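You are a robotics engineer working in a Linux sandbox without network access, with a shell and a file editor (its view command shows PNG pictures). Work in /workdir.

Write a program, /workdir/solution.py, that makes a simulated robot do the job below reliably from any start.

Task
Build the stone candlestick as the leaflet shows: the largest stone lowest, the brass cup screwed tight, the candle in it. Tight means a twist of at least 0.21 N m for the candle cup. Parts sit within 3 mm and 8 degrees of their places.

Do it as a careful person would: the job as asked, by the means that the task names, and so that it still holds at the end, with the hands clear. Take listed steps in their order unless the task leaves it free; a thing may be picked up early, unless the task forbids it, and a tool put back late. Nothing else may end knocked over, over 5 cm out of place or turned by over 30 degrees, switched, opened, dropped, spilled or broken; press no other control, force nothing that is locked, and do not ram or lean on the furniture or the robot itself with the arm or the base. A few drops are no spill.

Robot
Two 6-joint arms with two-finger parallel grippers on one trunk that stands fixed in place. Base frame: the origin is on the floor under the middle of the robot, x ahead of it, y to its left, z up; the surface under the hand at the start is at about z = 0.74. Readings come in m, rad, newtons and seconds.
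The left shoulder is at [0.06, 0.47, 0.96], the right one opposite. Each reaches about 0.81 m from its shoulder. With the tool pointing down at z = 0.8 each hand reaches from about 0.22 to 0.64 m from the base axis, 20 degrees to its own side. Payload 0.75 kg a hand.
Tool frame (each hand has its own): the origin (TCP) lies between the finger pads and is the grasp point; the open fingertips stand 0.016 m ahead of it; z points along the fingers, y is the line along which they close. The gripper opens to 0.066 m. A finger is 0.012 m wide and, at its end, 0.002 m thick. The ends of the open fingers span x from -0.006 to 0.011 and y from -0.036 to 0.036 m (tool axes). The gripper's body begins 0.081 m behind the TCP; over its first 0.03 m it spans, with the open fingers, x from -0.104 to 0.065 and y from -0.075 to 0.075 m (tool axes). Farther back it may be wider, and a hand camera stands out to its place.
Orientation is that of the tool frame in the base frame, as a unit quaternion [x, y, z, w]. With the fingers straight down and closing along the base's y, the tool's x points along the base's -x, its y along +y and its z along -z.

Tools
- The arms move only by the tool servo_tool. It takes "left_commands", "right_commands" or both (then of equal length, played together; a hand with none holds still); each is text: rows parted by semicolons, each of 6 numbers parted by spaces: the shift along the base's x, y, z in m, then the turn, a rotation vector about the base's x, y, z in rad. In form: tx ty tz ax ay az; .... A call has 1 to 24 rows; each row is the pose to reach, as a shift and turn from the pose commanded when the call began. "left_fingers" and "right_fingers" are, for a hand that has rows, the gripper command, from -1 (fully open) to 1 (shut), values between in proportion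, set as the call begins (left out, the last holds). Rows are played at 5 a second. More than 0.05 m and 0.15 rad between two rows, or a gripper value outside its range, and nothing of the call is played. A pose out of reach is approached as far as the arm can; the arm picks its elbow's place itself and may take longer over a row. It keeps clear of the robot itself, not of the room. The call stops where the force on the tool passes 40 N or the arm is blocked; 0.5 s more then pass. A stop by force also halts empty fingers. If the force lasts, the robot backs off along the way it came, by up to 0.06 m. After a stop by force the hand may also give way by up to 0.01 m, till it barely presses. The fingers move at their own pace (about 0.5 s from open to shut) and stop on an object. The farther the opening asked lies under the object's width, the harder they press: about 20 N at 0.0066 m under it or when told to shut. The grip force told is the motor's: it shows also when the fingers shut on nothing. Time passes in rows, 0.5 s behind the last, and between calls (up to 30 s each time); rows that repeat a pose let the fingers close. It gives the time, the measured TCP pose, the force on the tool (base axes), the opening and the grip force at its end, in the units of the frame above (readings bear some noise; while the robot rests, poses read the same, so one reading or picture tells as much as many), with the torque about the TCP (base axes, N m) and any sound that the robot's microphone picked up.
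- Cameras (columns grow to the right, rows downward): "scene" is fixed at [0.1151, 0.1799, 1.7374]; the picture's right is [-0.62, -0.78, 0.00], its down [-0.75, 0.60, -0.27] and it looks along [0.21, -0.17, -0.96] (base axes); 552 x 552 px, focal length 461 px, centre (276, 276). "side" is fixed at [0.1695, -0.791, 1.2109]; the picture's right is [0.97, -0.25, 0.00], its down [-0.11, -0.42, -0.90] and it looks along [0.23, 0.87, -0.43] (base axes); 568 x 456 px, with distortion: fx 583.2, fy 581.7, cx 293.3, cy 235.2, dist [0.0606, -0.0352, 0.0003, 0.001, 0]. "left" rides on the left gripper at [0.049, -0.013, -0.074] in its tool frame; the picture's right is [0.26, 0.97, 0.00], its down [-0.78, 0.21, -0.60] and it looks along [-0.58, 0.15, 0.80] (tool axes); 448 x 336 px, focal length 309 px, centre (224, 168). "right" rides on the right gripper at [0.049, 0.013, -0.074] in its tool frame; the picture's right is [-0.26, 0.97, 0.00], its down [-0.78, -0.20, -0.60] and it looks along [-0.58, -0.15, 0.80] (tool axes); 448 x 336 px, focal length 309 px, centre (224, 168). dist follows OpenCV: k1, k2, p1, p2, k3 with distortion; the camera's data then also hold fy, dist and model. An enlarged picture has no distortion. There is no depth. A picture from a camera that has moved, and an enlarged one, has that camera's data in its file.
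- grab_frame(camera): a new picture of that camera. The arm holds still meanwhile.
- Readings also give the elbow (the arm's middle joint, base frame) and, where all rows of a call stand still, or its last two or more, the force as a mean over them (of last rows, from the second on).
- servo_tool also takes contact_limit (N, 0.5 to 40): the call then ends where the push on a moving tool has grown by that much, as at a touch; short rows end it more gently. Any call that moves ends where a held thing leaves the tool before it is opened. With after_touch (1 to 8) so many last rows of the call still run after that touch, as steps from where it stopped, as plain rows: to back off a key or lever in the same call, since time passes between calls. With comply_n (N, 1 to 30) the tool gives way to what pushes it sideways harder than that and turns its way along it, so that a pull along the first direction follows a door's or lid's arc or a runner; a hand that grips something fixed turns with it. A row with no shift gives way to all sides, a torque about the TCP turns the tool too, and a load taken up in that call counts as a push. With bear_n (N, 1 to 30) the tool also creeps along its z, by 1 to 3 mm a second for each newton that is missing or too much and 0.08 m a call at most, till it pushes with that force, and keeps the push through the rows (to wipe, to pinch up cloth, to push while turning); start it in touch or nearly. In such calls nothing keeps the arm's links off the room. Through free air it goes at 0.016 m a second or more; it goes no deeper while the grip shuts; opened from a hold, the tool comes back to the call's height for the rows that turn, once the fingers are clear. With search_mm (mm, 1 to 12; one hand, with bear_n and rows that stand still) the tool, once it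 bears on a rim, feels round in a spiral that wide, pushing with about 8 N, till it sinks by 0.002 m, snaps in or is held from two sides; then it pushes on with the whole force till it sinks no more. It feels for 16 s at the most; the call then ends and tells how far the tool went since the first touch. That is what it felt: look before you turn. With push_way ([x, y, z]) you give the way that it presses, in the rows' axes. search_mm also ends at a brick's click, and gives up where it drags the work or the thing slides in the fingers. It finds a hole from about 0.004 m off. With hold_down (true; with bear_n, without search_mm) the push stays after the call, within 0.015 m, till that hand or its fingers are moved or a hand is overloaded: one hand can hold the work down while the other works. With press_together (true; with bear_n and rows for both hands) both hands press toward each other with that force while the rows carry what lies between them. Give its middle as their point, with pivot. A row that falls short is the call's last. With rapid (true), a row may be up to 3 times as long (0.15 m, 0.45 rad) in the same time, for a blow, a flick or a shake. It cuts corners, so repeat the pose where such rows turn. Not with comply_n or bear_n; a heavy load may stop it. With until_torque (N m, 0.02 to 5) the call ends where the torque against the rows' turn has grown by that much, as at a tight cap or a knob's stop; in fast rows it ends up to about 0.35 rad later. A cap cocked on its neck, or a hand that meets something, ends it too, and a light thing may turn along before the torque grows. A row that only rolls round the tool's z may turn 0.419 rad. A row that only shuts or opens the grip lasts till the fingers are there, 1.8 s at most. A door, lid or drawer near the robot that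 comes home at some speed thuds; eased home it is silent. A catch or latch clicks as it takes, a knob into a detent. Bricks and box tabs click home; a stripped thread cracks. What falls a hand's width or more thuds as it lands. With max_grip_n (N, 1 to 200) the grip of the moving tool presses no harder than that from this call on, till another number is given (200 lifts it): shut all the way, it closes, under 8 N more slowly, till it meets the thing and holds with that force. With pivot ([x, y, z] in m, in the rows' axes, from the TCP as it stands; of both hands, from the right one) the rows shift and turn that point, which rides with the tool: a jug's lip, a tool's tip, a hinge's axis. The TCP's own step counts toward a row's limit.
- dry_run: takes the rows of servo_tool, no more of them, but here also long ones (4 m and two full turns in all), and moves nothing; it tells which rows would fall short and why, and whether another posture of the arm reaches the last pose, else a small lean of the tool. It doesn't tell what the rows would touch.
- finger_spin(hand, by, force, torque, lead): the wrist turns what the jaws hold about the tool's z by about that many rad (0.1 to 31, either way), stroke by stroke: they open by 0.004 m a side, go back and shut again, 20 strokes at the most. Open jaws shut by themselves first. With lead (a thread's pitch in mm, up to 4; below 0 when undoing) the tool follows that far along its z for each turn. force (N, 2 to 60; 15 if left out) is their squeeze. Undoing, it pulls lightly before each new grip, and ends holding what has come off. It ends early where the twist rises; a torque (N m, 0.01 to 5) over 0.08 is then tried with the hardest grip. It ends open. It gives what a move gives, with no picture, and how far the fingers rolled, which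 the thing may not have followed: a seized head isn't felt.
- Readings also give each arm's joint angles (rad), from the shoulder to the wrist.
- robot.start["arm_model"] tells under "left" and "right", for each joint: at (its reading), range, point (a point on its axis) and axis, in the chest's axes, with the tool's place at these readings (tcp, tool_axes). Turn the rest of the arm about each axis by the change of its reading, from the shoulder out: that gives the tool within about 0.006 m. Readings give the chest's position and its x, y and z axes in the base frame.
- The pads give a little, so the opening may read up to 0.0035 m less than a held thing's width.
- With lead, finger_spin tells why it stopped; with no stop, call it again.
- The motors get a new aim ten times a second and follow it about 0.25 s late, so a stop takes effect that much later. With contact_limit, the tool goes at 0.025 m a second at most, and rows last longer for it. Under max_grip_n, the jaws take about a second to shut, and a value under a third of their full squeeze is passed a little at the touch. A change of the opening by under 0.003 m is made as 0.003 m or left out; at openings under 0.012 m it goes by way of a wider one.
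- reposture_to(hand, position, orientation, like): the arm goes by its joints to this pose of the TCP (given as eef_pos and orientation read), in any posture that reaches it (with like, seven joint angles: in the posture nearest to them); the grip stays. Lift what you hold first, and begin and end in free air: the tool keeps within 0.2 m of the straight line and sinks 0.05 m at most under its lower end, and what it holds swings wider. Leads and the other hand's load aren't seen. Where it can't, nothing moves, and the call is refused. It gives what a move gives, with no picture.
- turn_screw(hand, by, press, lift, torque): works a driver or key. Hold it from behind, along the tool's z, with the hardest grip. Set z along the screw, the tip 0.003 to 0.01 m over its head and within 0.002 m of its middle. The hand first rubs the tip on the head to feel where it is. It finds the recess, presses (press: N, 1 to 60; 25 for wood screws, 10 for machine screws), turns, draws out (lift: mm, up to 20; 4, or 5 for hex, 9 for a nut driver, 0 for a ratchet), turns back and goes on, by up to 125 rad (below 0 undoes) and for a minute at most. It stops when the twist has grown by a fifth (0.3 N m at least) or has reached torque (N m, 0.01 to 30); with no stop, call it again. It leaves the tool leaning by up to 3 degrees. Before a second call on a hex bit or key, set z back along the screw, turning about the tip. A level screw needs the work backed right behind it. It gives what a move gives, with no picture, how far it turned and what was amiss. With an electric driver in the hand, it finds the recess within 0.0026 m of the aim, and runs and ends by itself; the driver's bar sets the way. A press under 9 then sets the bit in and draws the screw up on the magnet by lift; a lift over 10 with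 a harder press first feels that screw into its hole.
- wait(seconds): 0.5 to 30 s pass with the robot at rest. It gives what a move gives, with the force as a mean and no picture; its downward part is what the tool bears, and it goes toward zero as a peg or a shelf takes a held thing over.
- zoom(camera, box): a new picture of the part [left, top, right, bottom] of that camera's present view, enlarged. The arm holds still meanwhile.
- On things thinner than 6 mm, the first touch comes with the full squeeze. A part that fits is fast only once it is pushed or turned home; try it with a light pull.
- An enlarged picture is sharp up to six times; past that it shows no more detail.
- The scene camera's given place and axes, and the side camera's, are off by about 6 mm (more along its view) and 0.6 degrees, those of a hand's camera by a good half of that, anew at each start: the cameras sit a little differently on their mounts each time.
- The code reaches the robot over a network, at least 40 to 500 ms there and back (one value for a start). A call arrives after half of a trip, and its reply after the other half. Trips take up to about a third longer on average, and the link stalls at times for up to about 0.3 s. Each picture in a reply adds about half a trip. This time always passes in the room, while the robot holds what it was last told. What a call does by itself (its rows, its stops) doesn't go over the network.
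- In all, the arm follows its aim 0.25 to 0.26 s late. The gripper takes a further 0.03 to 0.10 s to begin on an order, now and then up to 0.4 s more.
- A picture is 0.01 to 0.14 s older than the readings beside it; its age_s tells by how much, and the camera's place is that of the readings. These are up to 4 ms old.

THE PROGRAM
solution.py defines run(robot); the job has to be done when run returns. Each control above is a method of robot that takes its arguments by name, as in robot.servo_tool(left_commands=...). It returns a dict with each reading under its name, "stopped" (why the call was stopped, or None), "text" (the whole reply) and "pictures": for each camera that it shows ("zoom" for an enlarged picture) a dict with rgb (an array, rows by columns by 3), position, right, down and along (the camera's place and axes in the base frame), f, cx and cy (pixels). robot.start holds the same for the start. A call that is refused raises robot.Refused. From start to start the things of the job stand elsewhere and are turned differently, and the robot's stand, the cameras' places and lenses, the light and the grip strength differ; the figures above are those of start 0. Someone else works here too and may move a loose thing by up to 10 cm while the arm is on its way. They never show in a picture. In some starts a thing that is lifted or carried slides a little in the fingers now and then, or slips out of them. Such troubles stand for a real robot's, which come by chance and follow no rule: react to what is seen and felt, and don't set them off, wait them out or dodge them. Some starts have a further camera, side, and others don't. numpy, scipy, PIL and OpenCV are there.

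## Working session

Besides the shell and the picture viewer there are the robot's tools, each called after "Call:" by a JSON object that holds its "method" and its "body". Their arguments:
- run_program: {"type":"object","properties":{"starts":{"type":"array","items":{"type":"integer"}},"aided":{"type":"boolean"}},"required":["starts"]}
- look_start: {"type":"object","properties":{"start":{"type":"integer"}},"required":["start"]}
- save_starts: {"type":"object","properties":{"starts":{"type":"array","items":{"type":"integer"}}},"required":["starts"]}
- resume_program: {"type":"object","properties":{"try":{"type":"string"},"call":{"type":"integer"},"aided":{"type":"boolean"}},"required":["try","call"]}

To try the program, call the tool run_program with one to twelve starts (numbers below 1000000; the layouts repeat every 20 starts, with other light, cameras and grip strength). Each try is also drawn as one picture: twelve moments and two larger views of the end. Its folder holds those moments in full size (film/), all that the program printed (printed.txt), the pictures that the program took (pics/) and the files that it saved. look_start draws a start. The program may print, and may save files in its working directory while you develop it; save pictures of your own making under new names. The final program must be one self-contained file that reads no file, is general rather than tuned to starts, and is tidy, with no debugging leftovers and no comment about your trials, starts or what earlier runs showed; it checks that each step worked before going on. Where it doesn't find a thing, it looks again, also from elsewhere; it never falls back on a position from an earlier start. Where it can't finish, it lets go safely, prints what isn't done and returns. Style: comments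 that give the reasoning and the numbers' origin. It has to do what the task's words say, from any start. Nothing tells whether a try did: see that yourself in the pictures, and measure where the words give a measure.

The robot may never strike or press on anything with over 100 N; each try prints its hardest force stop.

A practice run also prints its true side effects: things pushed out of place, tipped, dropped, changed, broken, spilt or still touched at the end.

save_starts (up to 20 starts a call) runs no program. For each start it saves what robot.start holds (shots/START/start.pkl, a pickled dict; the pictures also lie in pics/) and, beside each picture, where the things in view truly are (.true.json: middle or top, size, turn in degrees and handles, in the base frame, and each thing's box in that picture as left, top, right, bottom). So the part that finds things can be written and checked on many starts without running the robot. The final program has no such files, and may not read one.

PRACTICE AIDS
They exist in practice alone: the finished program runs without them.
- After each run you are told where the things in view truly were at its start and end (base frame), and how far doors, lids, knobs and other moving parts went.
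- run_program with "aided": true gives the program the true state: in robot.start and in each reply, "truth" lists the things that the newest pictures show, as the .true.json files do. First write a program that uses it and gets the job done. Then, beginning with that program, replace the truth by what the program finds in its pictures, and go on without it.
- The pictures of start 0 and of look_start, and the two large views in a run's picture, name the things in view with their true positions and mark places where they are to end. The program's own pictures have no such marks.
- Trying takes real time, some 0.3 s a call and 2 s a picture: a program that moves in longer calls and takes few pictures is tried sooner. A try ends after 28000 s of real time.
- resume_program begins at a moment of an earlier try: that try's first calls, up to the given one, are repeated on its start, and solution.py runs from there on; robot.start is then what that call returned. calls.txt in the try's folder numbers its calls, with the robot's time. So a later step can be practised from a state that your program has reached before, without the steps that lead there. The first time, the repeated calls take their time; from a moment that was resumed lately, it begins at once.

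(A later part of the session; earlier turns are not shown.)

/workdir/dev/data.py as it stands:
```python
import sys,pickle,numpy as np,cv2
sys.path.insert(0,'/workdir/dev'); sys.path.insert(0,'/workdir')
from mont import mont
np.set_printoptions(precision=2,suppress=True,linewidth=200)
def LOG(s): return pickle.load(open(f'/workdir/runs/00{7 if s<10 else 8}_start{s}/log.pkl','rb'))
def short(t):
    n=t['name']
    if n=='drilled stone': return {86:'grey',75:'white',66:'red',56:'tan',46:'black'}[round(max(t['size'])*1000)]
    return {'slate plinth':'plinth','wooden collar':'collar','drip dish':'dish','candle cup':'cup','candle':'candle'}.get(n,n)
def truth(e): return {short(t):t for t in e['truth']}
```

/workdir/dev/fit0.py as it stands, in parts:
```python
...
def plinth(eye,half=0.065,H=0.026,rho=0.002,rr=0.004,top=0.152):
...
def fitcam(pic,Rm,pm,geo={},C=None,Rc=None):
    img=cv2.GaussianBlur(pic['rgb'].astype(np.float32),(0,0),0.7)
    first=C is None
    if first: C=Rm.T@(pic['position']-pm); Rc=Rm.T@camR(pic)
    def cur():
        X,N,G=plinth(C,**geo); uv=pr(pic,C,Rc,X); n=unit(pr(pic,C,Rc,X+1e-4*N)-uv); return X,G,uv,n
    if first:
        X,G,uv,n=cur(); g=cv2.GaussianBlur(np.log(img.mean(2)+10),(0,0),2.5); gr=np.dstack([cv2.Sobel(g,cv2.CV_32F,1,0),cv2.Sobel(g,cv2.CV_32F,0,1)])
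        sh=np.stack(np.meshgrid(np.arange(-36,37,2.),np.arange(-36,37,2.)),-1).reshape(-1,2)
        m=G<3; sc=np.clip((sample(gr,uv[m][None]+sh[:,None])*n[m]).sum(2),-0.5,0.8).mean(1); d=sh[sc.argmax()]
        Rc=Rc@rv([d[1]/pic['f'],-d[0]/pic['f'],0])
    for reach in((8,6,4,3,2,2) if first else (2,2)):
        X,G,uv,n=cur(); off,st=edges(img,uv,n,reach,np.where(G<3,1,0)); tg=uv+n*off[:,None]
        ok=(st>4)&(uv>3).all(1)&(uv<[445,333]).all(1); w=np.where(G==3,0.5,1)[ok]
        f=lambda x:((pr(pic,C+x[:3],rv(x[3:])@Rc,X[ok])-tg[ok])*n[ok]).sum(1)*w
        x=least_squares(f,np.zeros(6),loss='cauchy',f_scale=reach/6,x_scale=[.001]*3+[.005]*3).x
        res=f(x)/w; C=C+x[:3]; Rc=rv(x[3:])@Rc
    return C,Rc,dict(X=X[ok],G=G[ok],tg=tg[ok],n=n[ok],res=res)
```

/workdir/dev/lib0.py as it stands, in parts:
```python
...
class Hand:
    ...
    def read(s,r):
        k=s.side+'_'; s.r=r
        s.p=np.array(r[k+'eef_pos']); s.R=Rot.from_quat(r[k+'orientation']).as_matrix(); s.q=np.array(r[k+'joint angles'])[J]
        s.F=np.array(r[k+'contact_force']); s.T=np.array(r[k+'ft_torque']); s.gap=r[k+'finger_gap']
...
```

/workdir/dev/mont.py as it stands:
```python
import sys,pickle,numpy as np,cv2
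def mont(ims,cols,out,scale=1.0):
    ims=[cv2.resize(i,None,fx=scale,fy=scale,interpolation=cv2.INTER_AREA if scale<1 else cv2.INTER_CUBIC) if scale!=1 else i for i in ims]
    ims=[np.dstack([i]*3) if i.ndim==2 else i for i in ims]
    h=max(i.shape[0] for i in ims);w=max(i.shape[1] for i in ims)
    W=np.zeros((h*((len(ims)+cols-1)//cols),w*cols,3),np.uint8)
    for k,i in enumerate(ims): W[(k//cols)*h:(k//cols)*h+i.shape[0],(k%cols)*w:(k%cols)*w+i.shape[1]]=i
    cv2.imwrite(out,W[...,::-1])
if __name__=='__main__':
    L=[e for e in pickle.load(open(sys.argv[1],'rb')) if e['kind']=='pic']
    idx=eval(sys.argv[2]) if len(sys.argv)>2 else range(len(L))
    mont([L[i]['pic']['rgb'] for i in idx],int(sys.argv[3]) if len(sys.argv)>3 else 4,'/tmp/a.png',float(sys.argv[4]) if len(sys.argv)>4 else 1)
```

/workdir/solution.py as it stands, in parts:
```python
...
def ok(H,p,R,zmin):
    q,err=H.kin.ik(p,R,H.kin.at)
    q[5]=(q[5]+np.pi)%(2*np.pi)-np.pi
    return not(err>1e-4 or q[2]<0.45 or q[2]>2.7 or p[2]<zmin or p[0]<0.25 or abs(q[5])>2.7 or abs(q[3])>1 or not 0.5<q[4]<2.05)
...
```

```bash
mkdir -p /workdir/src && cd /workdir && cat > src/a_geometry.py <<'E'
"""Builds the stone candlestick.

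The scene camera says roughly where the parts lie.  Everything fine is done with the hand cameras, by laying a
known outline of a part on the edges in a picture.  The plinth, seen from several sides, is also the gauge that
takes the joints' errors out of each arm's readings.  Each part is looked at, taken, measured again as it sits in
the fingers, brought over the rod and let down; then it is checked that it is on.

Poses are 4 x 4 matrices; lengths are in metres and angles in radians.
"""
import itertools

import cv2
import numpy as np
from scipy.optimize import least_squares
from scipy.spatial.transform import Rotation

TABLE = 0.74                    # height of the table top, from the task sheet
UP = np.array([0.0, 0.0, 1.0])


class Trouble(Exception):
    """A step did not work; the caller looks again and starts the step anew."""


# ------------------------------------------------------------------------------------------------- geometry

def norm(v):
    return np.linalg.norm(v, axis=-1)


def unit(v):
    return v / np.maximum(norm(v), 1e-12)[..., None]


def wrap(angle):
    return (angle + np.pi) % (2 * np.pi) - np.pi


def turn(x=0.0, y=0.0, z=0.0):
    """The rotation matrix of a rotation vector."""
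    return cv2.Rodrigues(np.array([x, y, z], float))[0]


def turn_of(matrix):
    return Rotation.from_matrix(matrix[:3, :3]).as_rotvec()


def turn_between(a, b):
    """The shortest rotation that takes the direction a to the direction b."""
    axis = np.cross(a, b)
    return turn(*unit(axis) * np.arctan2(norm(axis), np.dot(a, b)))


def frame(place=(0, 0, 0), axes=np.eye(3)):
    pose = np.eye(4)
    pose[:3, :3], pose[:3, 3] = axes, place
    return pose


def inverse(pose):
    return frame(-pose[:3, :3].T @ pose[:3, 3], pose[:3, :3].T)


def carry(pose, points):
    return np.asarray(points, float) @ pose[:3, :3].T + pose[:3, 3]


def shifted(pose, by):
    return frame(pose[:3, 3] + by, pose[:3, :3])


def nudged(pose, step):
    """The pose shifted by step[:3] and turned about its own origin by step[3:]."""
    return frame(pose[:3, 3] + step[:3], turn(*step[3:]) @ pose[:3, :3])


def step_between(start, end):
    """The step that nudges one pose to the other."""
    return np.r_[end[:3, 3] - start[:3, 3], turn_of(end[:3, :3] @ start[:3, :3].T)]


def heading(pose):
    return np.arctan2(pose[1, 0], pose[0, 0])


def lean(pose):
    """The angle between a pose's z axis and the vertical."""
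    return np.arccos(np.clip(pose[2, 2], -1, 1))


def ring(count):
    """Unit vectors round the z axis."""
    angle = (np.arange(count) + 0.5) * 2 * np.pi / count
    return np.c_[np.cos(angle), np.sin(angle), np.zeros(count)]
E
cat > src/b_shapes.py <<'E'


# ------------------------------------------------------------------------------------------------- shapes
# A shape's outline(eye) gives, in the shape's own frame, points on the edges seen from the eye, for each the
# outward normal of the plane through the eye and that edge, and a kind: RIM for an edge of any sort, HOLE where
# the side that the normal points to is dark, LIT where it is bright.
RIM, HOLE, LIT = 0, -1, 1
ROD_RADIUS, ROD_TOP, PLINTH_HALF, PLINTH_TOP = 0.004, 0.152, 0.065, 0.026      # heights above the table


def edge_normals(points, tangents, outward, eye):
    normals = unit(np.cross(tangents, points - eye))
    return normals * np.where((normals * outward).sum(-1) < 0, -1, 1)[..., None]


def joined(pieces):
    return (np.vstack([p[0] for p in pieces]), np.vstack([p[1] for p in pieces]),
            np.concatenate([np.full(len(p[0]), p[2]) for p in pieces]))


class Plinth:
    """The slate block with its rod; the origin lies on the table, under the rod."""
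    bevel = 0.003               # radius of the block's edges

    def outline(self, eye):
        middle = UP * PLINTH_TOP / 2
        half = np.array([PLINTH_HALF, PLINTH_HALF, PLINTH_TOP / 2]) - self.bevel
        eye_side = eye - middle
        pieces = []
        for along, one, two in itertools.product(range(3), (-1, 1), (-1, 1)):
            a, b = (along + 1) % 3, (along + 2) % 3
            # An edge belongs to the silhouette if just one of its two faces is seen.
            if (one * eye_side[a] > half[a] + self.bevel) == (two * eye_side[b] > half[b] + self.bevel):
                continue
            points = np.zeros((4 if along == 2 else 24, 3))
            points[:, along] = np.linspace(-0.93, 0.93, len(points)) * half[along]
            points[:, a], points[:, b] = one * half[a], two * half[b]
            normals = edge_normals(points, np.eye(3)[along], points, eye_side)
            pieces.append((points + middle + self.bevel * normals, normals, LIT))
        rod = np.outer(np.linspace(PLINTH_TOP + 0.004, ROD_TOP - 0.004, 20), UP)
        across = unit(np.cross(UP, rod - eye))
        pieces += [(rod + side * ROD_RADIUS * across, side * across, RIM) for side in (-1, 1)]
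        return joined(pieces)


POWERS = np.array([p for p in itertools.product(range(6), repeat=3) if sum(p) <= 5 and p[2] <= 1])


class Stone:
    """A drilled pebble; the origin is the middle of its hole, z runs along the hole and x along its length.

    A convex body is given by how far it reaches in each direction.  Here that is an ellipsoid's reach, changed
    by a polynomial in the direction (the terms are POWERS, the factors in thousandths).
    """

    def __init__(self, half, factors, mouth):
        self.half, self.factors = np.array(half), np.array(factors) / 1000
        self.mouth = np.array(mouth)        # the hole's upper rim: radius, height and its slopes along x and y

    def terms(self, directions):
        scaled = directions * self.half
        return norm(scaled)[..., None] * (unit(scaled)[..., None, :] ** POWERS).prod(-1)

    def reach(self, directions):
        return norm(directions * self.half) + self.terms(directions) @ self.factors

    def touch(self, directions):
        """The surface points that have these normals: the gradient of the reach."""
        steps = np.eye(3) * 1e-4
        return (self.reach(directions[:, None] + steps) - self.reach(directions[:, None] - steps)) / 2e-4

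    def outline(self, eye):
        # Normals are spread evenly on the sphere that the ellipsoid is a stretched copy of, then leaned toward
        # the eye until their tangent planes pass through it.
        toward = unit(eye / self.half)
        around = ring(72) @ turn_between(UP, toward).T
        leaning = np.zeros((len(around), 1))
        for _ in range(4):
            normals = (around + leaning * toward) / self.half
            leaning = leaning + ((self.reach(normals) - normals @ eye) / norm(eye / self.half))[:, None]
        normals = unit((around + leaning * toward) / self.half)
        out = ring(24)
        rim = out * self.mouth[0]
        rim[:, 2] = (self.mouth[1] + rim[:, :2] @ self.mouth[2:]) * np.sign(eye[2])
        tangents = np.roll(rim, 1, 0) - np.roll(rim, -1, 0)
        return joined([(self.touch(normals), normals, RIM), (rim, edge_normals(rim, tangents, -out, eye), HOLE)])
E
cat > src/c_vision.py <<'E'


# ------------------------------------------------------------------------------------------------- pictures

def camera_pose(picture):
    axes = np.array([picture["right"], picture["down"], picture["along"]], float).T
    return frame(picture["position"], Rotation.from_matrix(axes).as_matrix())


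def sample(image, pixels):
    """The image's values at these places; a pixel's middle lies at +0.5."""
    flat = (pixels.reshape(len(pixels), -1, 2) - 0.5).astype(np.float32)
    values = cv2.remap(image, flat[..., 0], flat[..., 1], cv2.INTER_LINEAR, borderMode=cv2.BORDER_REPLICATE)
    return values.reshape(pixels.shape[:-1] + image.shape[2:])


class View:
    """A picture with its camera's pose, and a mask of the pixels that nothing is known to hide."""

    def __init__(self, picture, pose):
        self.rgb = np.asarray(picture["rgb"])[..., :3]
        self.image = cv2.GaussianBlur(self.rgb.astype(np.float32), (0, 0), 0.8)
        self.pose, self.focal, self.centre = pose, picture["f"], np.array([picture["cx"], picture["cy"]])
        self.open = np.ones(self.rgb.shape[:2], np.float32)
        self.open[:3] = self.open[-3:] = self.open[:, :3] = self.open[:, -3:] = 0

    @property
    def eye(self):
        return self.pose[:3, 3]

    def pixels(self, points):
        local = carry(inverse(self.pose), points)
        return self.centre + self.focal * local[..., :2] / np.maximum(local[..., 2:], 0.005)

    def hide(self, points, margin=3):
        """Masks the convex hull of these points."""
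        hull = cv2.convexHull(np.clip(self.pixels(points), -9000, 9000).astype(np.int32))
        cv2.fillConvexPoly(self.open, hull, 0)
        cv2.polylines(self.open, [hull], True, 0, 2 * margin)

    def sites(self, points, normals):
        """Where edge points fall, which way their edges face there, and the pixels to a metre that way."""
        pixels = self.pixels(points)
        facing = (self.pixels(points + 1e-5 * normals) - pixels) / 1e-5
        return pixels, unit(facing), norm(facing)

    def edges(self, pixels, facing, kinds, reach):
        """The likeliest edge within reach (pixels) of each site: how far out it lies and its contrast."""
        offsets = np.arange(-reach - 1.5, reach + 1.6, 0.5)
        line = pixels[:, None] + facing[:, None] * offsets[:, None]
        sideways = facing[:, None, ::-1] * [1, -1]
        profile = sum(sample(self.image, line + k * sideways) for k in (-1.5, 0, 1.5)) / 3
        slope, offsets = profile[:, 2:] - profile[:, :-2], offsets[1:-1]
        strength = np.where(kinds[:, None] == RIM, norm(slope) / 3 ** 0.5, slope.mean(-1) * kinds[:, None])
        # Contrast is taken against the local brightness, so that dark and bright pictures count alike.
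        contrast = strength / (profile[:, 1:-1].mean(-1) + 30) * sample(self.open, line[:, 1:-1])
        peak = (strength[:, 1:-1] >= strength[:, :-2]) & (strength[:, 1:-1] >= strength[:, 2:])
        rank = np.sqrt(np.maximum(contrast[:, 1:-1], 0)) * peak * np.exp(-0.5 * (offsets[1:-1] / reach) ** 2)
        rows, best = np.arange(len(pixels)), rank.argmax(1) + 1
        before, at, after = strength[rows, best - 1], strength[rows, best], strength[rows, best + 1]
        fine = np.clip(0.25 * (before - after) / np.minimum(before - 2 * at + after, -1e-6), -0.25, 0.25)
        return offsets[best] + fine, contrast[rows, best] * (rank.max(1) > 0)


class Fit:
    """A shape laid on the edges in one or more views.

    pose is the result, spread its covariance, and match the share of the outline in sight that lies on an edge.
    doubt gives the standard deviations of the guess along and about the three axes.
    """

    def __init__(self, shape, guess, views, doubt, reaches=(8, 6, 4, 3, 2, 2), start=None):
        self.pose = guess if start is None else start
        prior = np.diag(1 / np.square(doubt))
        for reach in reaches:
            slopes, misses, scales, contrast = (
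                np.concatenate(part) for part in zip(*(self.measure(shape, view, reach) for view in views)))
            # Edges under a contrast of 1 % are grain; from 4 % on they are as good as they get, about 0.4 px.
            weights = np.clip((contrast - 0.01) / 0.03, 0, 1) * (scales / 0.4) ** 2
            back, step = step_between(self.pose, guess), np.zeros(6)
            for width in (reach / 2, reach / 3, reach / 4, reach / 4):
                robust = weights / (1 + ((misses - slopes @ step) * scales / width) ** 2)
                information = slopes.T @ (slopes * robust[:, None]) + prior
                step = np.linalg.solve(information, slopes.T @ (robust * misses) + prior @ back)
            self.pose = nudged(self.pose, step)
        self.spread, self.seen = np.linalg.inv(information), len(misses)
        close = np.abs(misses - slopes @ step) < np.maximum(1 / scales, 0.0003)
        self.match = np.sum(close & (contrast > 0.012)) / max(self.seen, 20)

    def measure(self, shape, view, reach):
        points, normals, kinds = shape.outline(carry(inverse(self.pose), view.eye))
        arms, normals = points @ self.pose[:3, :3].T, normals @ self.pose[:3, :3].T
        pixels, facing, scales = view.sites(arms + self.pose[:3, 3], normals)
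        offsets, contrast = view.edges(pixels, facing, kinds, reach)
        seen = sample(view.open, pixels) > 0.99
        return np.c_[normals, np.cross(arms, normals)][seen], (offsets / scales)[seen], scales[seen], contrast[seen]
E
cat > src/d_arm.py <<'E'


# ------------------------------------------------------------------------------------------------- the arms

class Chain:
    """An arm's geometry.  Its six angles are: the heading of the arm's plane, the upper arm's lean from the
    vertical, the elbow's bend, and the wrist's roll, pitch and second roll."""

    def __init__(self, model, chest):
        points = np.array(model["point"])
        self.shoulder = points[1] + chest
        self.upper, self.fore = norm(points[3] - points[1]), norm(points[5] - points[3])
        self.hand = norm(model["tcp"] - points[5])

    def pose(self, angles):
        plane = turn(z=angles[0])
        forearm = plane @ turn(y=angles[1] + angles[2])
        axes = forearm @ turn(z=angles[3]) @ turn(y=angles[4]) @ turn(z=angles[5])
        elbow = self.shoulder + plane @ turn(y=angles[1])[:, 2] * self.upper
        return frame(elbow + forearm[:, 2] * self.fore + axes[:, 2] * self.hand, axes)

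    def angles(self, pose):
        """The angles for a pose, elbow up and wrist bent down; out of reach the elbow comes out straight."""
        wrist = pose[:3, 3] - pose[:3, 2] * self.hand - self.shoulder
        cosine = (wrist @ wrist - self.upper ** 2 - self.fore ** 2) / (2 * self.upper * self.fore)
        bend = np.arccos(np.clip(cosine, -1, 1))
        bearing = np.arctan2(wrist[1], wrist[0])
        leaning = (np.arctan2(np.hypot(*wrist[:2]), wrist[2])
                   - np.arctan2(self.fore * np.sin(bend), self.upper + self.fore * np.cos(bend)))
        rest = (turn(z=bearing) @ turn(y=leaning + bend)).T @ pose[:3, :3]
        return np.array([bearing, leaning, bend, np.arctan2(rest[1, 2], rest[0, 2]),
                         np.arccos(np.clip(rest[2, 2], -1, 1)), np.arctan2(rest[2, 1], -rest[2, 0])])


class Errors:
    """What lies between an arm's readings and the truth: an offset in each joint, the camera's seat on the hand
    and the arm's seat on the trunk.  The usual sizes follow the task sheet (2 to 6 degrees in all, mostly in the
    wrist; 3 mm and 0.35 degrees for a hand camera)."""
    usual = np.r_[np.radians([1.5, 0.7, 1.0, 3.0, 1.5, 2.0]), [0.003] * 3, [0.006] * 3, [0.005] * 3, [0.003] * 2]

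    def __init__(self, chain, mount, values=np.zeros(17)):
        self.chain, self.told_mount, self.values = chain, mount, values
        self.mount = nudged(mount, values[6:12])
        seat = frame(chain.shoulder)
        self.seat = nudged(seat, np.r_[values[12:], 0]) @ inverse(seat)

    def true(self, reading):
        angles = self.chain.angles(reading)
        return self.seat @ self.chain.pose(angles + self.values[:6]) @ inverse(self.chain.pose(angles)) @ reading

    def reading(self, pose):
        """The reading at which the tool truly has this pose."""
        local = inverse(self.seat) @ pose
        angles = self.chain.angles(local)
        return self.chain.pose(angles - self.values[:6]) @ inverse(self.chain.pose(angles)) @ local

    def fitted(self, sightings, gauge):
        """The errors that explain sightings of a gauge whose pose is known.  A sighting is the tool's reading,
        the gauge's pose as seen from the camera, and the weights of that pose's six parts."""
        def misses(scaled):
            errors = Errors(self.chain, self.told_mount, scaled * self.usual)
            return [weights @ step_between(errors.true(reading) @ errors.mount @ seen, gauge)
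                    for reading, seen, weights in sightings]

        found = least_squares(lambda x: np.concatenate(misses(x) + [x]), self.values / self.usual).x
        return Errors(self.chain, self.told_mount, found * self.usual), norm(np.array(misses(found)))
E
cat > dev/build.py <<'E'
import glob,sys,os
src=''.join(open(f).read() for f in sorted(glob.glob('/workdir/src/*.py')))
open('/workdir/dev/sol.py','w').write(src)
if len(sys.argv)>1:
    extra='' if sys.argv[1]=='final' else ''.join('\n\n'+open(f'/workdir/dev/{a}.py').read() for a in sys.argv[1:])
    open('/workdir/solution.py','w').write(src+extra)
print(len(src.splitlines()),'lines')
E
python3 dev/build.py
cat > dev/c1.py <<'E'
from data import *
from sol import *
import fit0
out={}
for s in range(20):
    L=LOG(s); st=[e for e in L if e['kind']=='start'][0]['start']
    pics=pickle.load(open(f'shots/{s}/start.pkl','rb'))
    for side in('left','right'):
        chain=Chain(st['arm_model'][side],np.array(st['chest position']))
        rd=frame(pics[side+'_eef_pos'],Rotation.from_quat(pics[side+'_orientation']).as_matrix())
        mount=inverse(rd)@camera_pose(pics['pictures'][side]); E0=Errors(chain,mount)
        if s==0: print(np.abs(chain.pose(chain.angles(rd))-rd).max(),chain.angles(rd),pics[side+'_joint angles'])
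        S=[];ms=[]; V=[e for e in L if e.get('tag')=='plinth' and e['side']==side]
        t=truth(V[-1])['plinth']; G=frame([*t['centre'][:2],.74],turn(z=np.radians(t['yaw'])))
        for e in V:
            if 'plinth' not in truth(e) or norm(np.array(truth(e)['plinth']['centre'])-t['centre'])>0.002: continue
            C,Rc,d=fit0.fitcam(e['pic'],G[:3,:3],G[:3,3],dict(H=0.026,rho=0.003))
            cam=camera_pose(e['pic']); v=View(e['pic'],cam); g=cam@inverse(frame(C,Rc))
            F=Fit(Plinth(),g,[v],[.02]*3+[.1]*3,(4,3,2,2)); ms.append(F.match)
            if F.match<0.6: continue
            W=np.linalg.cholesky(np.linalg.inv(F.spread+np.diag(np.square([.0002]*3+[.001]*3)))).T
            S.append((cam@inverse(mount),inverse(cam)@F.pose,W))
        E1,m=E0.fitted(S,G); out[s,side]=(st['arm_model'][side],np.array(st['chest position']),mount,E1.values)
        print(s,side[0],np.array(ms),m,np.degrees(E1.values[:6]).round(1),(E1.values[6:9]*1000).round(1),(E1.values[12:15]*1000).round(1))
pickle.dump(out,open('dev/cal.pkl','wb'))
E
time python3 dev/c1.py
```

```text
342 lines
4.440892098500626e-16 [-1.06  0.53  0.85 -0.    1.78 -1.06] [1.059, 0.333, 0.0, 1.042, 0.0, 1.78, 1.058]
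0 l [0.97 0.97 0.94 0.96 0.98] [1.   1.69 1.3  1.47 0.97] [-0.4  0.  -0.4  2.4 -0.4  1.1] [-3.2 -0.8  6.5] [-6.5 -4.5 -5.8]
4.440892098500626e-16 [ 0.75  0.49  1.22 -0.    1.45  0.75] [0.749, 0.291, 0.0, 1.417, 0.0, 1.447, 0.745]
0 r [0.92 0.94 0.94 0.91 0.97] [0.91 1.29 0.89 1.45 2.  ] [ 0.6  0.  -0.3 -1.4 -0.8 -0.5] [-0.4  4.5  2.1] [-3.6 -1.3 -4.9]
1 l [0.99 0.99 0.94 0.99 0.97] [1.45 1.42 1.3  1.83 1.53] [ 0.9  0.  -0.1 -1.1 -0.  -0.8] [ 3.8  0.6 -0.2] [-5.7 -2.6 -0.1]
1 r [0.97 0.95 0.94 0.99] [1.31 1.52 1.12 1.57] [-0.1 -0.  -0.2  0.8  0.6 -2. ] [-1.8 -0.2  1.2] [ 2.6 -3.3 -2. ]
2 l [0.97 0.93 0.92 0.99 0.95] [1.73 2.   1.05 0.34 1.37] [ 0.6 -0.3 -0.1 -1.2 -0.4  1. ] [-6.6 -0.8  2.8] [-4.9 -0.7 -4. ]
2 r [0.92 0.97 0.99 0.98 0.98] [1.07 1.35 2.29 1.1  1.29] [-1.3  0.2 -0.6  4.3  2.8  2.4] [ 1.7 -1.3 -2.9] [ 7.7 -5.7 -0.5]
3 l [0.95 0.89 0.94 0.99 0.94] [1.51 2.03 1.83 2.21 1.41] [ 0.7  0.  -0.5 -2.7  0.6  5.2] [2.8 2.2 1.8] [-0.1  3.6 -3.1]
3 r [0.97 0.96 0.97 0.97 0.94] [3.19 3.84 1.71 1.52 2.27] [-0.1  0.5 -0.7  0.9 -1.   2.1] [-0.7  1.  -3.2] [-4.1 -2.1 -2.1]
4 l [0.91 0.81 0.88 0.92 0.95] [1.4  2.07 0.93 1.09 0.79] [ 0.8 -0.1  0.2  0.1 -0.9 -3.1] [ 0.4  0.6 -0.3] [-9.4 -5.6 -2.4]
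4 r [0.99 0.83 0.97 0.98 0.96] [1.44 1.5  1.32 0.88 1.64] [ 0.1  0.3 -0.1  0.8 -1.5  0.4] [ 1.5  1.3 -0.5] [-1.3 -3.3 -1. ]
5 l [0.98 0.91 0.91 0.88 0.91] [1.84 1.87 1.75 1.57 1.66] [-2.   0.1 -0.1  5.8 -1.  -0.4] [ 5.3  0.6 -3.6] [-3.3 -2.7 -4.2]
5 r [0.95 0.96 0.97 0.97 0.84] [1.7  1.51 1.56 1.01 1.01] [-0.3  0.2  0.2  2.  -1.1 -1.7] [ 6.8  2.8 -2.2] [-0.6 -4.7  1.5]
6 l [0.96 0.96 0.94 0.96 0.93] [1.04 1.03 1.5  1.19 1.47] [ 0.   0.2 -0.4  0.8 -1.7  0.1] [ 4.8  0.5 -5.9] [-9.1 -0.4  0.1]
6 r [0.94 0.97 0.95 0.97 0.9 ] [3.19 2.26 3.6  2.01 3.47] [ 0.8 -0.   0.3 -1.5 -0.7 -2.3] [ 1.7  2.4 -3.1] [ 0.6 -2.1 -2. ]
7 l [0.99 0.9  0.96 0.92 0.92] [0.62 1.19 1.54 1.27 1.28] [ 0.4  0.   0.2 -0.7 -1.5 -0.1] [ 0.2 -3.5  2.1] [-5.8  0.9 -1.1]
7 r [0.9  0.97 0.97 0.98 0.99] [1.61 1.3  1.27 0.83 1.29] [-0.8  0.7 -1.1  2.7  2.8 -1.6] [ 0.1 -2.8 -2.2] [ 4.6 -4.2 -0.1]
8 l [0.97 0.94 0.9  0.87 0.97] [1.68 1.69 0.5  2.12 1.45] [-0.3  0.1 -0.3  1.9  2.4  4.7] [ 1.2 -3.4  2.5] [ 3.6 -2.8 -3.5]
8 r [0.89 0.93 0.98 0.98 0.88] [0.83 1.55 1.12 3.22 1.57] [ 0.2 -0.  -0.3  0.2 -0.7  1.9] [ 0.7 -0.8  2.3] [ 0.1 -1.5 -4.2]
9 l [0.96 1.   0.92 0.92 0.96] [1.36 2.75 1.77 2.09 1.56] [ 1.3  0.1 -0.3 -3.5  0.9  0.5] [-0.  -0.6 -3.2] [-0.5  1.8 -2.9]
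9 r [0.98 0.97 0.97 0.97 0.92] [2.54 2.84 2.18 0.88 1.73] [-0.4  0.1 -0.2 -0.8  0.2 -0.9] [ 1.3 -1.   1.3] [-4.4  4.4 -5.2]
10 l [0.96 0.97 0.89 0.96 0.98] [1.43 1.88 1.63 2.75 2.03] [-0.3  0.1  0.3  1.8  0.8 -0.8] [ 1.8  1.8 -3.4] [ 2.5 -1.7 -1.3]
10 r [0.98 0.92 0.97 0.95 0.92] [1.85 1.17 2.19 1.39 0.96] [ 1.1  0.2  0.1 -2.3 -0.9  1.2] [ 3.1 -2.   5.3] [ 0.1  0.8 -1.3]
11 l [0.95 0.98 0.9  0.81 0.85] [1.24 1.4  1.32 1.47 0.95] [ 0.3 -0.3  0.2 -2.5 -2.2  2.5] [-3.2  0.8  1.5] [-3.7  4.8 -3.4]
11 r [0.84 0.97 0.92 0.85 0.97] [1.61 2.24 2.09 1.88 0.83] [ 0.7  0.4 -0.2 -2.6 -0.2  1. ] [-2.5 -0.   2.4] [-3.3  1.9 -2.5]
12 l [0.95 0.97 0.94 0.94 0.97] [0.84 1.19 1.4  0.61 1.2 ] [ 0.3 -0.2  0.1 -0.8  0.4  0.7] [0.2 1.8 1.6] [-0.2  0.4 -2.1]
12 r [0.8  0.94 0.94 0.98 0.93] [2.13 2.53 3.41 2.19 2.55] [-1.7  0.  -0.7  5.2 -1.6 -0.1] [-3.1 -5.1  2.6] [-9.1 -3.8 -5.1]
13 l [0.96] [0.26] [ 1.2  0.1 -0.  -3.7 -0.3  1. ] [-0.8  0.3  0.2] [ 2.2  0.7 -0.5]
13 r [0.93 0.99 0.91 0.88 0.78] [0.76 1.65 1.4  1.79 0.9 ] [-1.2 -0.1  0.1  3.6  1.3 -2.5] [-0.7  1.7  2.2] [ 4.5 -2.8 -1.8]
14 l [0.92 0.95 0.96 0.82 0.98] [1.8  1.84 1.25 1.03 1.08] [-0.8  0.6 -0.3  2.8  1.5  1.9] [-0.2  1.1 -2. ] [ 3.4 -0.6  1. ]
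14 r [0.97 0.99 0.97 0.97 0.89] [0.88 1.32 2.42 0.66 1.14] [-0.2 -0.   0.1 -0.6  0.4 -0.4] [1.6 0.4 1.2] [-1.6  1.9 -0.8]
15 l [0.97 0.98 0.9  0.97 0.98] [0.85 0.81 1.14 0.64 0.92] [-1.2  0.6 -0.7  3.   0.1 -1.5] [-2.1  0.5 -1.9] [-0.3  1.2 -3.3]
15 r [0.91 0.92 0.92 0.95 0.83] [2.61 3.31 2.91 8.18 9.4 ] [ 0.7  0.9 -0.3 -5.1 -0.   2.7] [ 4.7 -1.9 -3.9] [-7.  11.5  1.5]
16 l [0.97 0.99 0.94 0.83 0.9 ] [1.58 1.86 1.34 0.87 0.66] [-0.2  0.3 -0.4  0.7 -0.9 -1. ] [-5.5  1.   0.6] [-4.9  0.2 -2.8]
16 r [0.92 0.92 0.95 0.97 0.96] [0.78 2.39 3.3  1.37 1.61] [-1.2 -0.1  0.3  2.8  0.8 -0.3] [-1.  -1.   0.6] [ 3.1 -1.3 -2.2]
17 l [0.97 0.87 0.9  0.88 0.95] [0.56 1.21 0.75 1.67 1.15] [-0.6  0.2  0.3  2.  -0.8 -0.2] [ 3.2 -2.6 -0.7] [-1.7 -1.8 -0.5]
17 r [0.97 0.95 0.97 0.99 0.99] [2.79 1.35 2.08 1.3  1.26] [-0.7  0.   0.4  2.1 -1.4  2. ] [-0.4  0.9 -1.6] [-4.2 -0.5  1.7]
18 l [0.98 0.9  0.99 0.94 0.98] [1.57 1.56 0.96 2.51 2.33] [ 0.7  0.   0.1 -0.8 -0.9 -1. ] [ 2.5 -2.4 -4.6] [-6.3 -1.5 -0.7]
18 r [0.94 0.97 0.99 0.98 0.94] [1.58 1.71 2.38 1.09 1.38] [ 0.7  0.2  0.1 -1.7 -0.9  0.1] [-0.  -1.3 -0.2] [-2.1  0.5 -2.7]
19 l [0.95 0.94 0.96 0.84 0.97] [2.52 1.2  1.47 2.4  1.85] [ 0.3  0.2 -0.5 -2.7  0.3  0.1] [-2.3 -1.8  1.6] [ 5.2  8.2 -4.6]
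19 r [0.8  0.88 0.96 0.95 0.94] [1.64 2.4  2.48 2.63 2.16] [ 0.3  0.1 -0.3 -2.8 -0.  -1.2] [ 2.4 -1.6 -0.9] [-5.1  6.3 -4. ]
real	0m26.163s
user	0m25.733s
sys	0m0.370s
```

```bash
cd /workdir
cat >> dev/data.py <<'E'
def calib(s,side):
    from sol import Chain,Errors
    am,ch,mount,val=pickle.load(open('/workdir/dev/cal.pkl','rb'))[s,side]
    return Errors(Chain(am,ch),mount,val)
def handview(e,E):
    from sol import View,camera_pose,inverse
    tool=E.true(camera_pose(e['pic'])@inverse(E.told_mount)); v=View(e['pic'],tool@E.mount); v.tool=tool; return v
def dots(im,uv,col=(255,0,0),k=1):
    for p in uv:
        if np.abs(p).max()<5000: cv2.circle(im,tuple(np.round((p*k-0.5)*16).astype(int).tolist()),16,col,-1,cv2.LINE_AA,4)
def big(rgb,k=2,gamma=1):
    im=cv2.resize(rgb,None,fx=k,fy=k,interpolation=cv2.INTER_CUBIC)
    return (255*(im/255.)**gamma).astype(np.uint8)
E
cat > dev/f1.py <<'E'
from data import *
from sol import *
ims=[]
for s,side in((12,'left'),(14,'right')):
    E=calib(s,side)
    for e in [e for e in LOG(s) if e.get('tag')=='finger' and e['side']==side][::2]:
        v=View(e['pic'],E.mount); im=big(v.rgb,1.8,0.5); g=e['gap']/2
        for sy in(-1,1):
            for x in(-0.006,0.006):
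                for y in(0,0.002): dots(im,v.pixels([[x,sy*(g+y),0.016]]),(255,0,0),1.8)
                dots(im,v.pixels([[x,sy*g,z] for z in(0,-.02,-.04)]),(0,255,0),1.8)
        ims.append(im)
mont(ims,2,'/tmp/a.png')
E
python3 dev/f1.py
```

```text
(no output)
```

View /tmp/a.png

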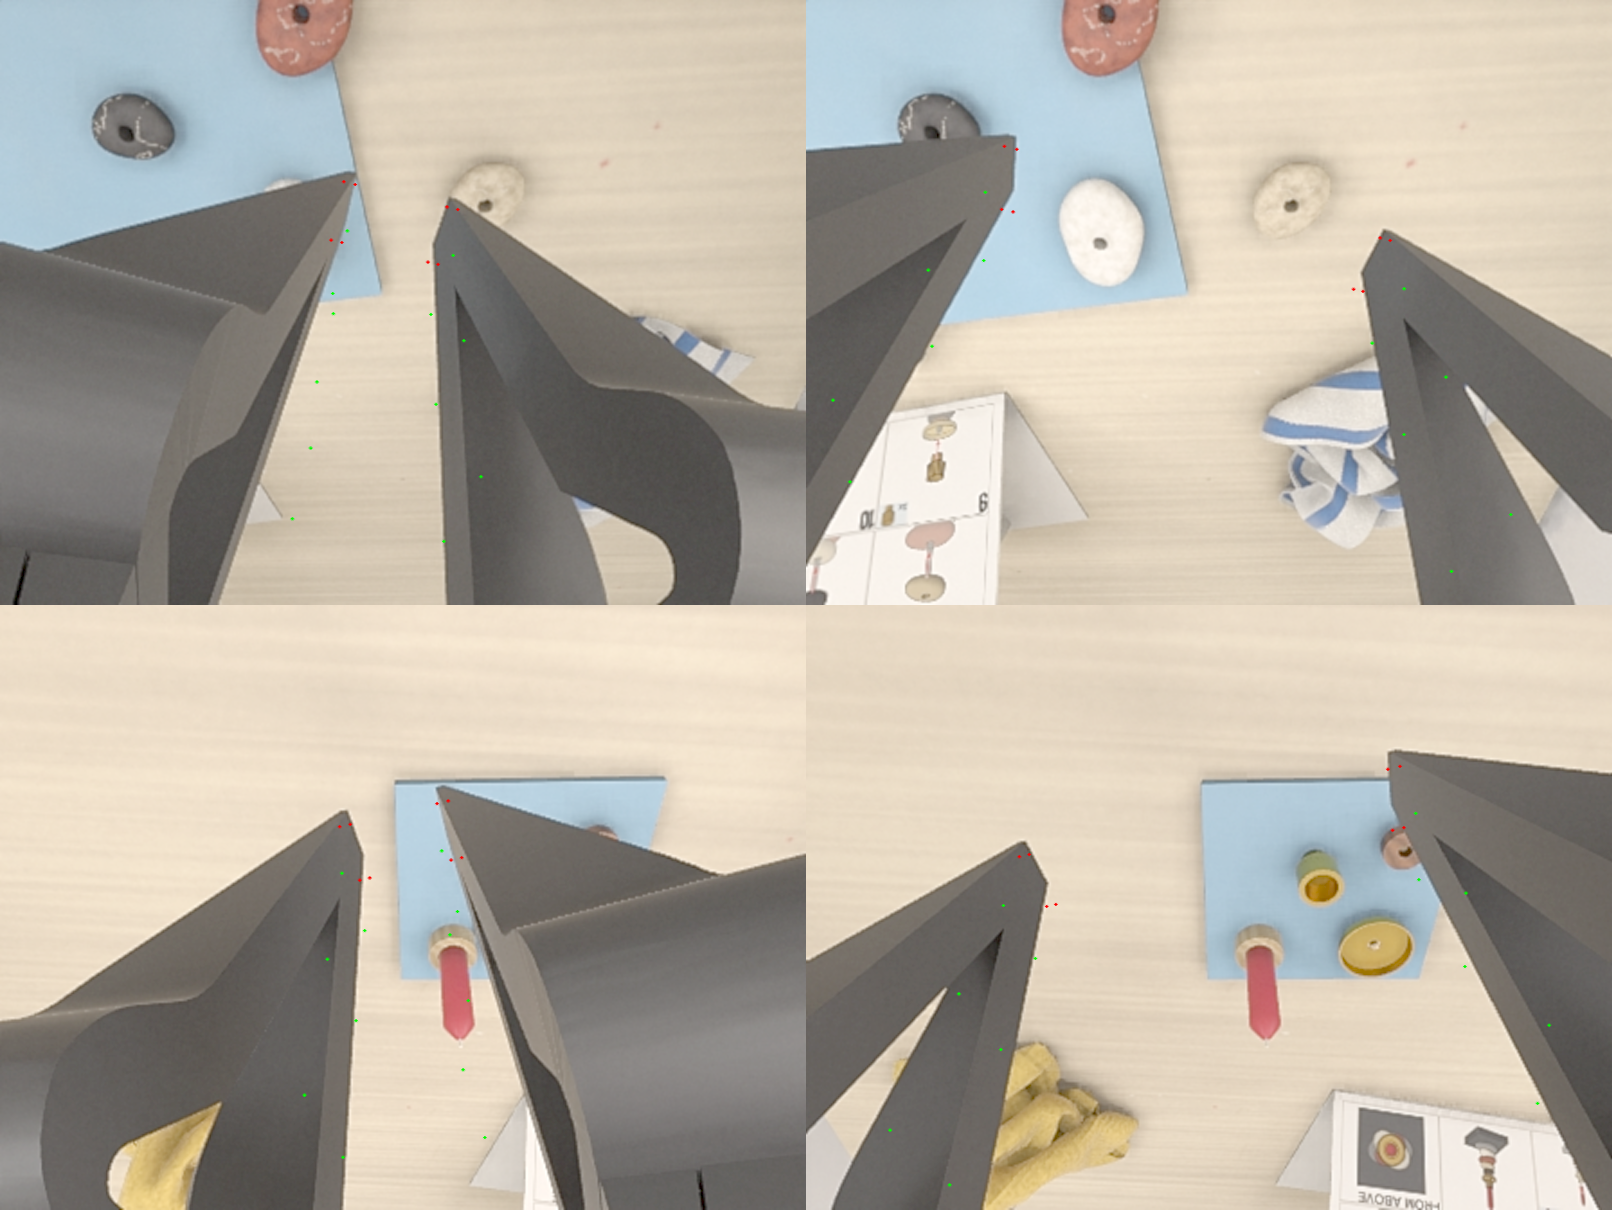

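```bash
cd /workdir && cat > dev/f2.py <<'E'
from data import *
from sol import *
from scipy.sparse import lil_matrix
D=[]
for s in range(20):
    L=LOG(s)
    for side in('left','right'):
        if (s,side) in((13,'left'),(15,'right')): continue
        E=calib(s,side)
        for e in [e for e in L if e.get('tag')=='finger' and e['side']==side]: D.append((s,side,View(e['pic'],E.mount),e['gap'],E))
keys=sorted({d[:2] for d in D})
def verts(g,gap,sy):
    x0,x1,zt,yi,yo,X0,X1,Yi,Yo=g
    V=np.array([[x0,yi,zt],[x1,yi,zt],[x1,yo,zt],[x0,yo,zt],[X0,Yi,-.03],[X1,Yi,-.03],[X1,Yo,-.03],[X0,Yo,-.03]])/1000*[1,1,1]
    V[4:,2]=-.03; V[:,1]=sy*(V[:,1]+gap/2); return V
g=np.array([-6,3,19,0,2,-13,10,1,20.]); off={k:np.zeros(3) for k in keys}
for it,reach in enumerate((16,12,8,5,3,2)):
    obs=[]
    for s,side,v,gap,E in D:
        v.pose=shifted(E.mount,off[s,side]/1000)
        for sy in(-1,1):
            V=verts(g,gap,sy); uv=v.pixels(V); h=cv2.convexHull(uv.astype(np.float32),returnPoints=False)[:,0]; c=uv.mean(0)
            for a,b in zip(h,np.roll(h,1)):
                if a>3 and b>3: continue
                n=int(norm(uv[a]-uv[b])/6); 
                if n<2: continue
                t=(np.arange(n)+.5)/n; P=V[a]+t[:,None]*(V[b]-V[a]); P=P[P[:,2]>-0.02]; p=v.pixels(P); nn=unit((uv[a]-uv[b])[::-1]*[1,-1]); nn*=np.sign(nn@(uv[a]-c))
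                if not len(P): continue
                o,ct=v.edges(p,np.tile(nn,(len(p),1)),np.ones(len(p)),reach); ok=ct>0.1
                if ok.sum()>1: obs.append(((s,side),E.mount,v,gap,sy,a,b,(p+o[:,None]*nn)[ok]))
    def f(x):
        r=[]
        for k,M,v,gap,sy,a,b,p in obs:
            i=keys.index(k); V=verts(x[:9],gap,sy)[[a,b]]-x[9+3*i:12+3*i]/1000-M[:3,3]; c=V@M[:3,:3]; uv=v.centre+v.focal*c[:,:2]/c[:,2:]
            r.append((p-uv[0])@unit((uv[1]-uv[0])[::-1]*[1,-1]))
        return np.concatenate(r+[x[9:]/1.0*3,(x[:9]-g)*0.1])
    x0=np.r_[g,np.concatenate([off[k] for k in keys])]; n=len(f(x0)); S=lil_matrix((n,len(x0))); S[:,:9]=1; j=0
    for o in obs: i=keys.index(o[0]); S[j:j+len(o[-1]),9+3*i:12+3*i]=1; j+=len(o[-1])
    for i in range(len(x0)-9): S[j+i,9+i]=1
    R=least_squares(f,x0,jac_sparsity=S,loss='soft_l1',f_scale=max(reach/4,1),max_nfev=8); x=R.x; g=x[:9]; O=x[9:].reshape(-1,3); off=dict(zip(keys,O))
    print(g,np.median(abs(R.fun)),O.mean(0),O.std(0))
print(O[::2].mean(0),O[1::2].mean(0)); print(O.T.round(1))
ims=[]
for s,side,v,gap,E in D[66:72]:
    v.pose=shifted(E.mount,off[s,side]/1000); im=big(v.rgb,1.2,0.5)
    for sy in(-1,1):
        uv=v.pixels(verts(g,gap,sy))*1.2; cv2.polylines(im,[cv2.convexHull(uv.astype(np.int32))],True,(255,0,0),1)
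    ims.append(im)
mont(ims,3,'/tmp/a.png')
E
time python3 dev/f2.py
```

```text
[ -1.28   8.53  14.71  -0.05   4.09 -15.46   7.25   3.58  28.67] 0.6679476292657942 [-0.1   0.02  0.05] [0.65 0.83 0.72]
[ -0.91   9.49  14.36  -0.2    1.92 -18.55   8.07   4.99  42.58] 0.5077313865985988 [-0.02 -0.01  0.14] [0.72 0.88 1.08]
[ -1.2    8.68  15.61  -0.02   1.88 -17.76  17.72   4.64  22.34] 0.19932018726235198 [-0.06 -0.03  0.03] [0.72 0.88 1.22]
[ -1.19   8.6   15.61  -0.03   2.03 -17.68  17.83   4.59  22.09] 0.17829657783952052 [-0.08 -0.02  0.06] [0.73 0.88 1.25]
[ -1.18   8.6   15.61  -0.03   2.04 -17.64  17.83   4.57  22.08] 0.17423847029547376 [-0.09 -0.02  0.08] [0.73 0.89 1.26]
[ -1.19   8.6   15.61  -0.03   2.03 -17.62  17.83   4.56  22.08] 0.1706711942830092 [-0.09 -0.02  0.08] [0.73 0.89 1.26]
[ 0.04  0.01 -0.11] [-0.21 -0.05  0.28]
[[-0.7  0.3  0.2  0.1  0.4 -0.9 -0.3 -1.3 -0.   0.  -0.5 -0.4 -0.3  0.8  0.3  0.8  0.4 -1.5  0.2 -1.2 -1.8  0.2  0.7  0.6  0.8 -1.2  0.5  1.   0.2 -0.1  1.4 -1.1 -0.6 -0.1 -0.2  0.2 -0.1 -0.1]
 [ 1.3  0.3 -1.4 -0.3 -0.1  0.4 -1.4  0.2 -1.  -0.   1.1 -1.7  0.8 -0.1  0.9  0.2 -1.  -0.4 -0.1 -0.1 -1.1 -0.8  1.  -1.5  0.2  1.2  0.4 -0.3 -0.3  1.2 -1.1 -0.8 -0.5  0.3  1.1  1.5  1.4 -0.2]
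 [ 2.1  0.8 -1.2 -0.2 -0.1 -2.  -0.9  2.  -2.4 -0.2  0.5  0.8 -1.2  0.7 -1.7 -0.6  0.2  0.8  1.   1.3  0.9 -1.7  1.7  1.5 -0.6  1.8 -0.8 -0.6 -1.   0.5 -0.4  0.9 -0.6 -1.8 -0.5 -0.1  2.9  1.5]]
real	0m16.935s
user	0m18.659s
sys	0m0.424s
```

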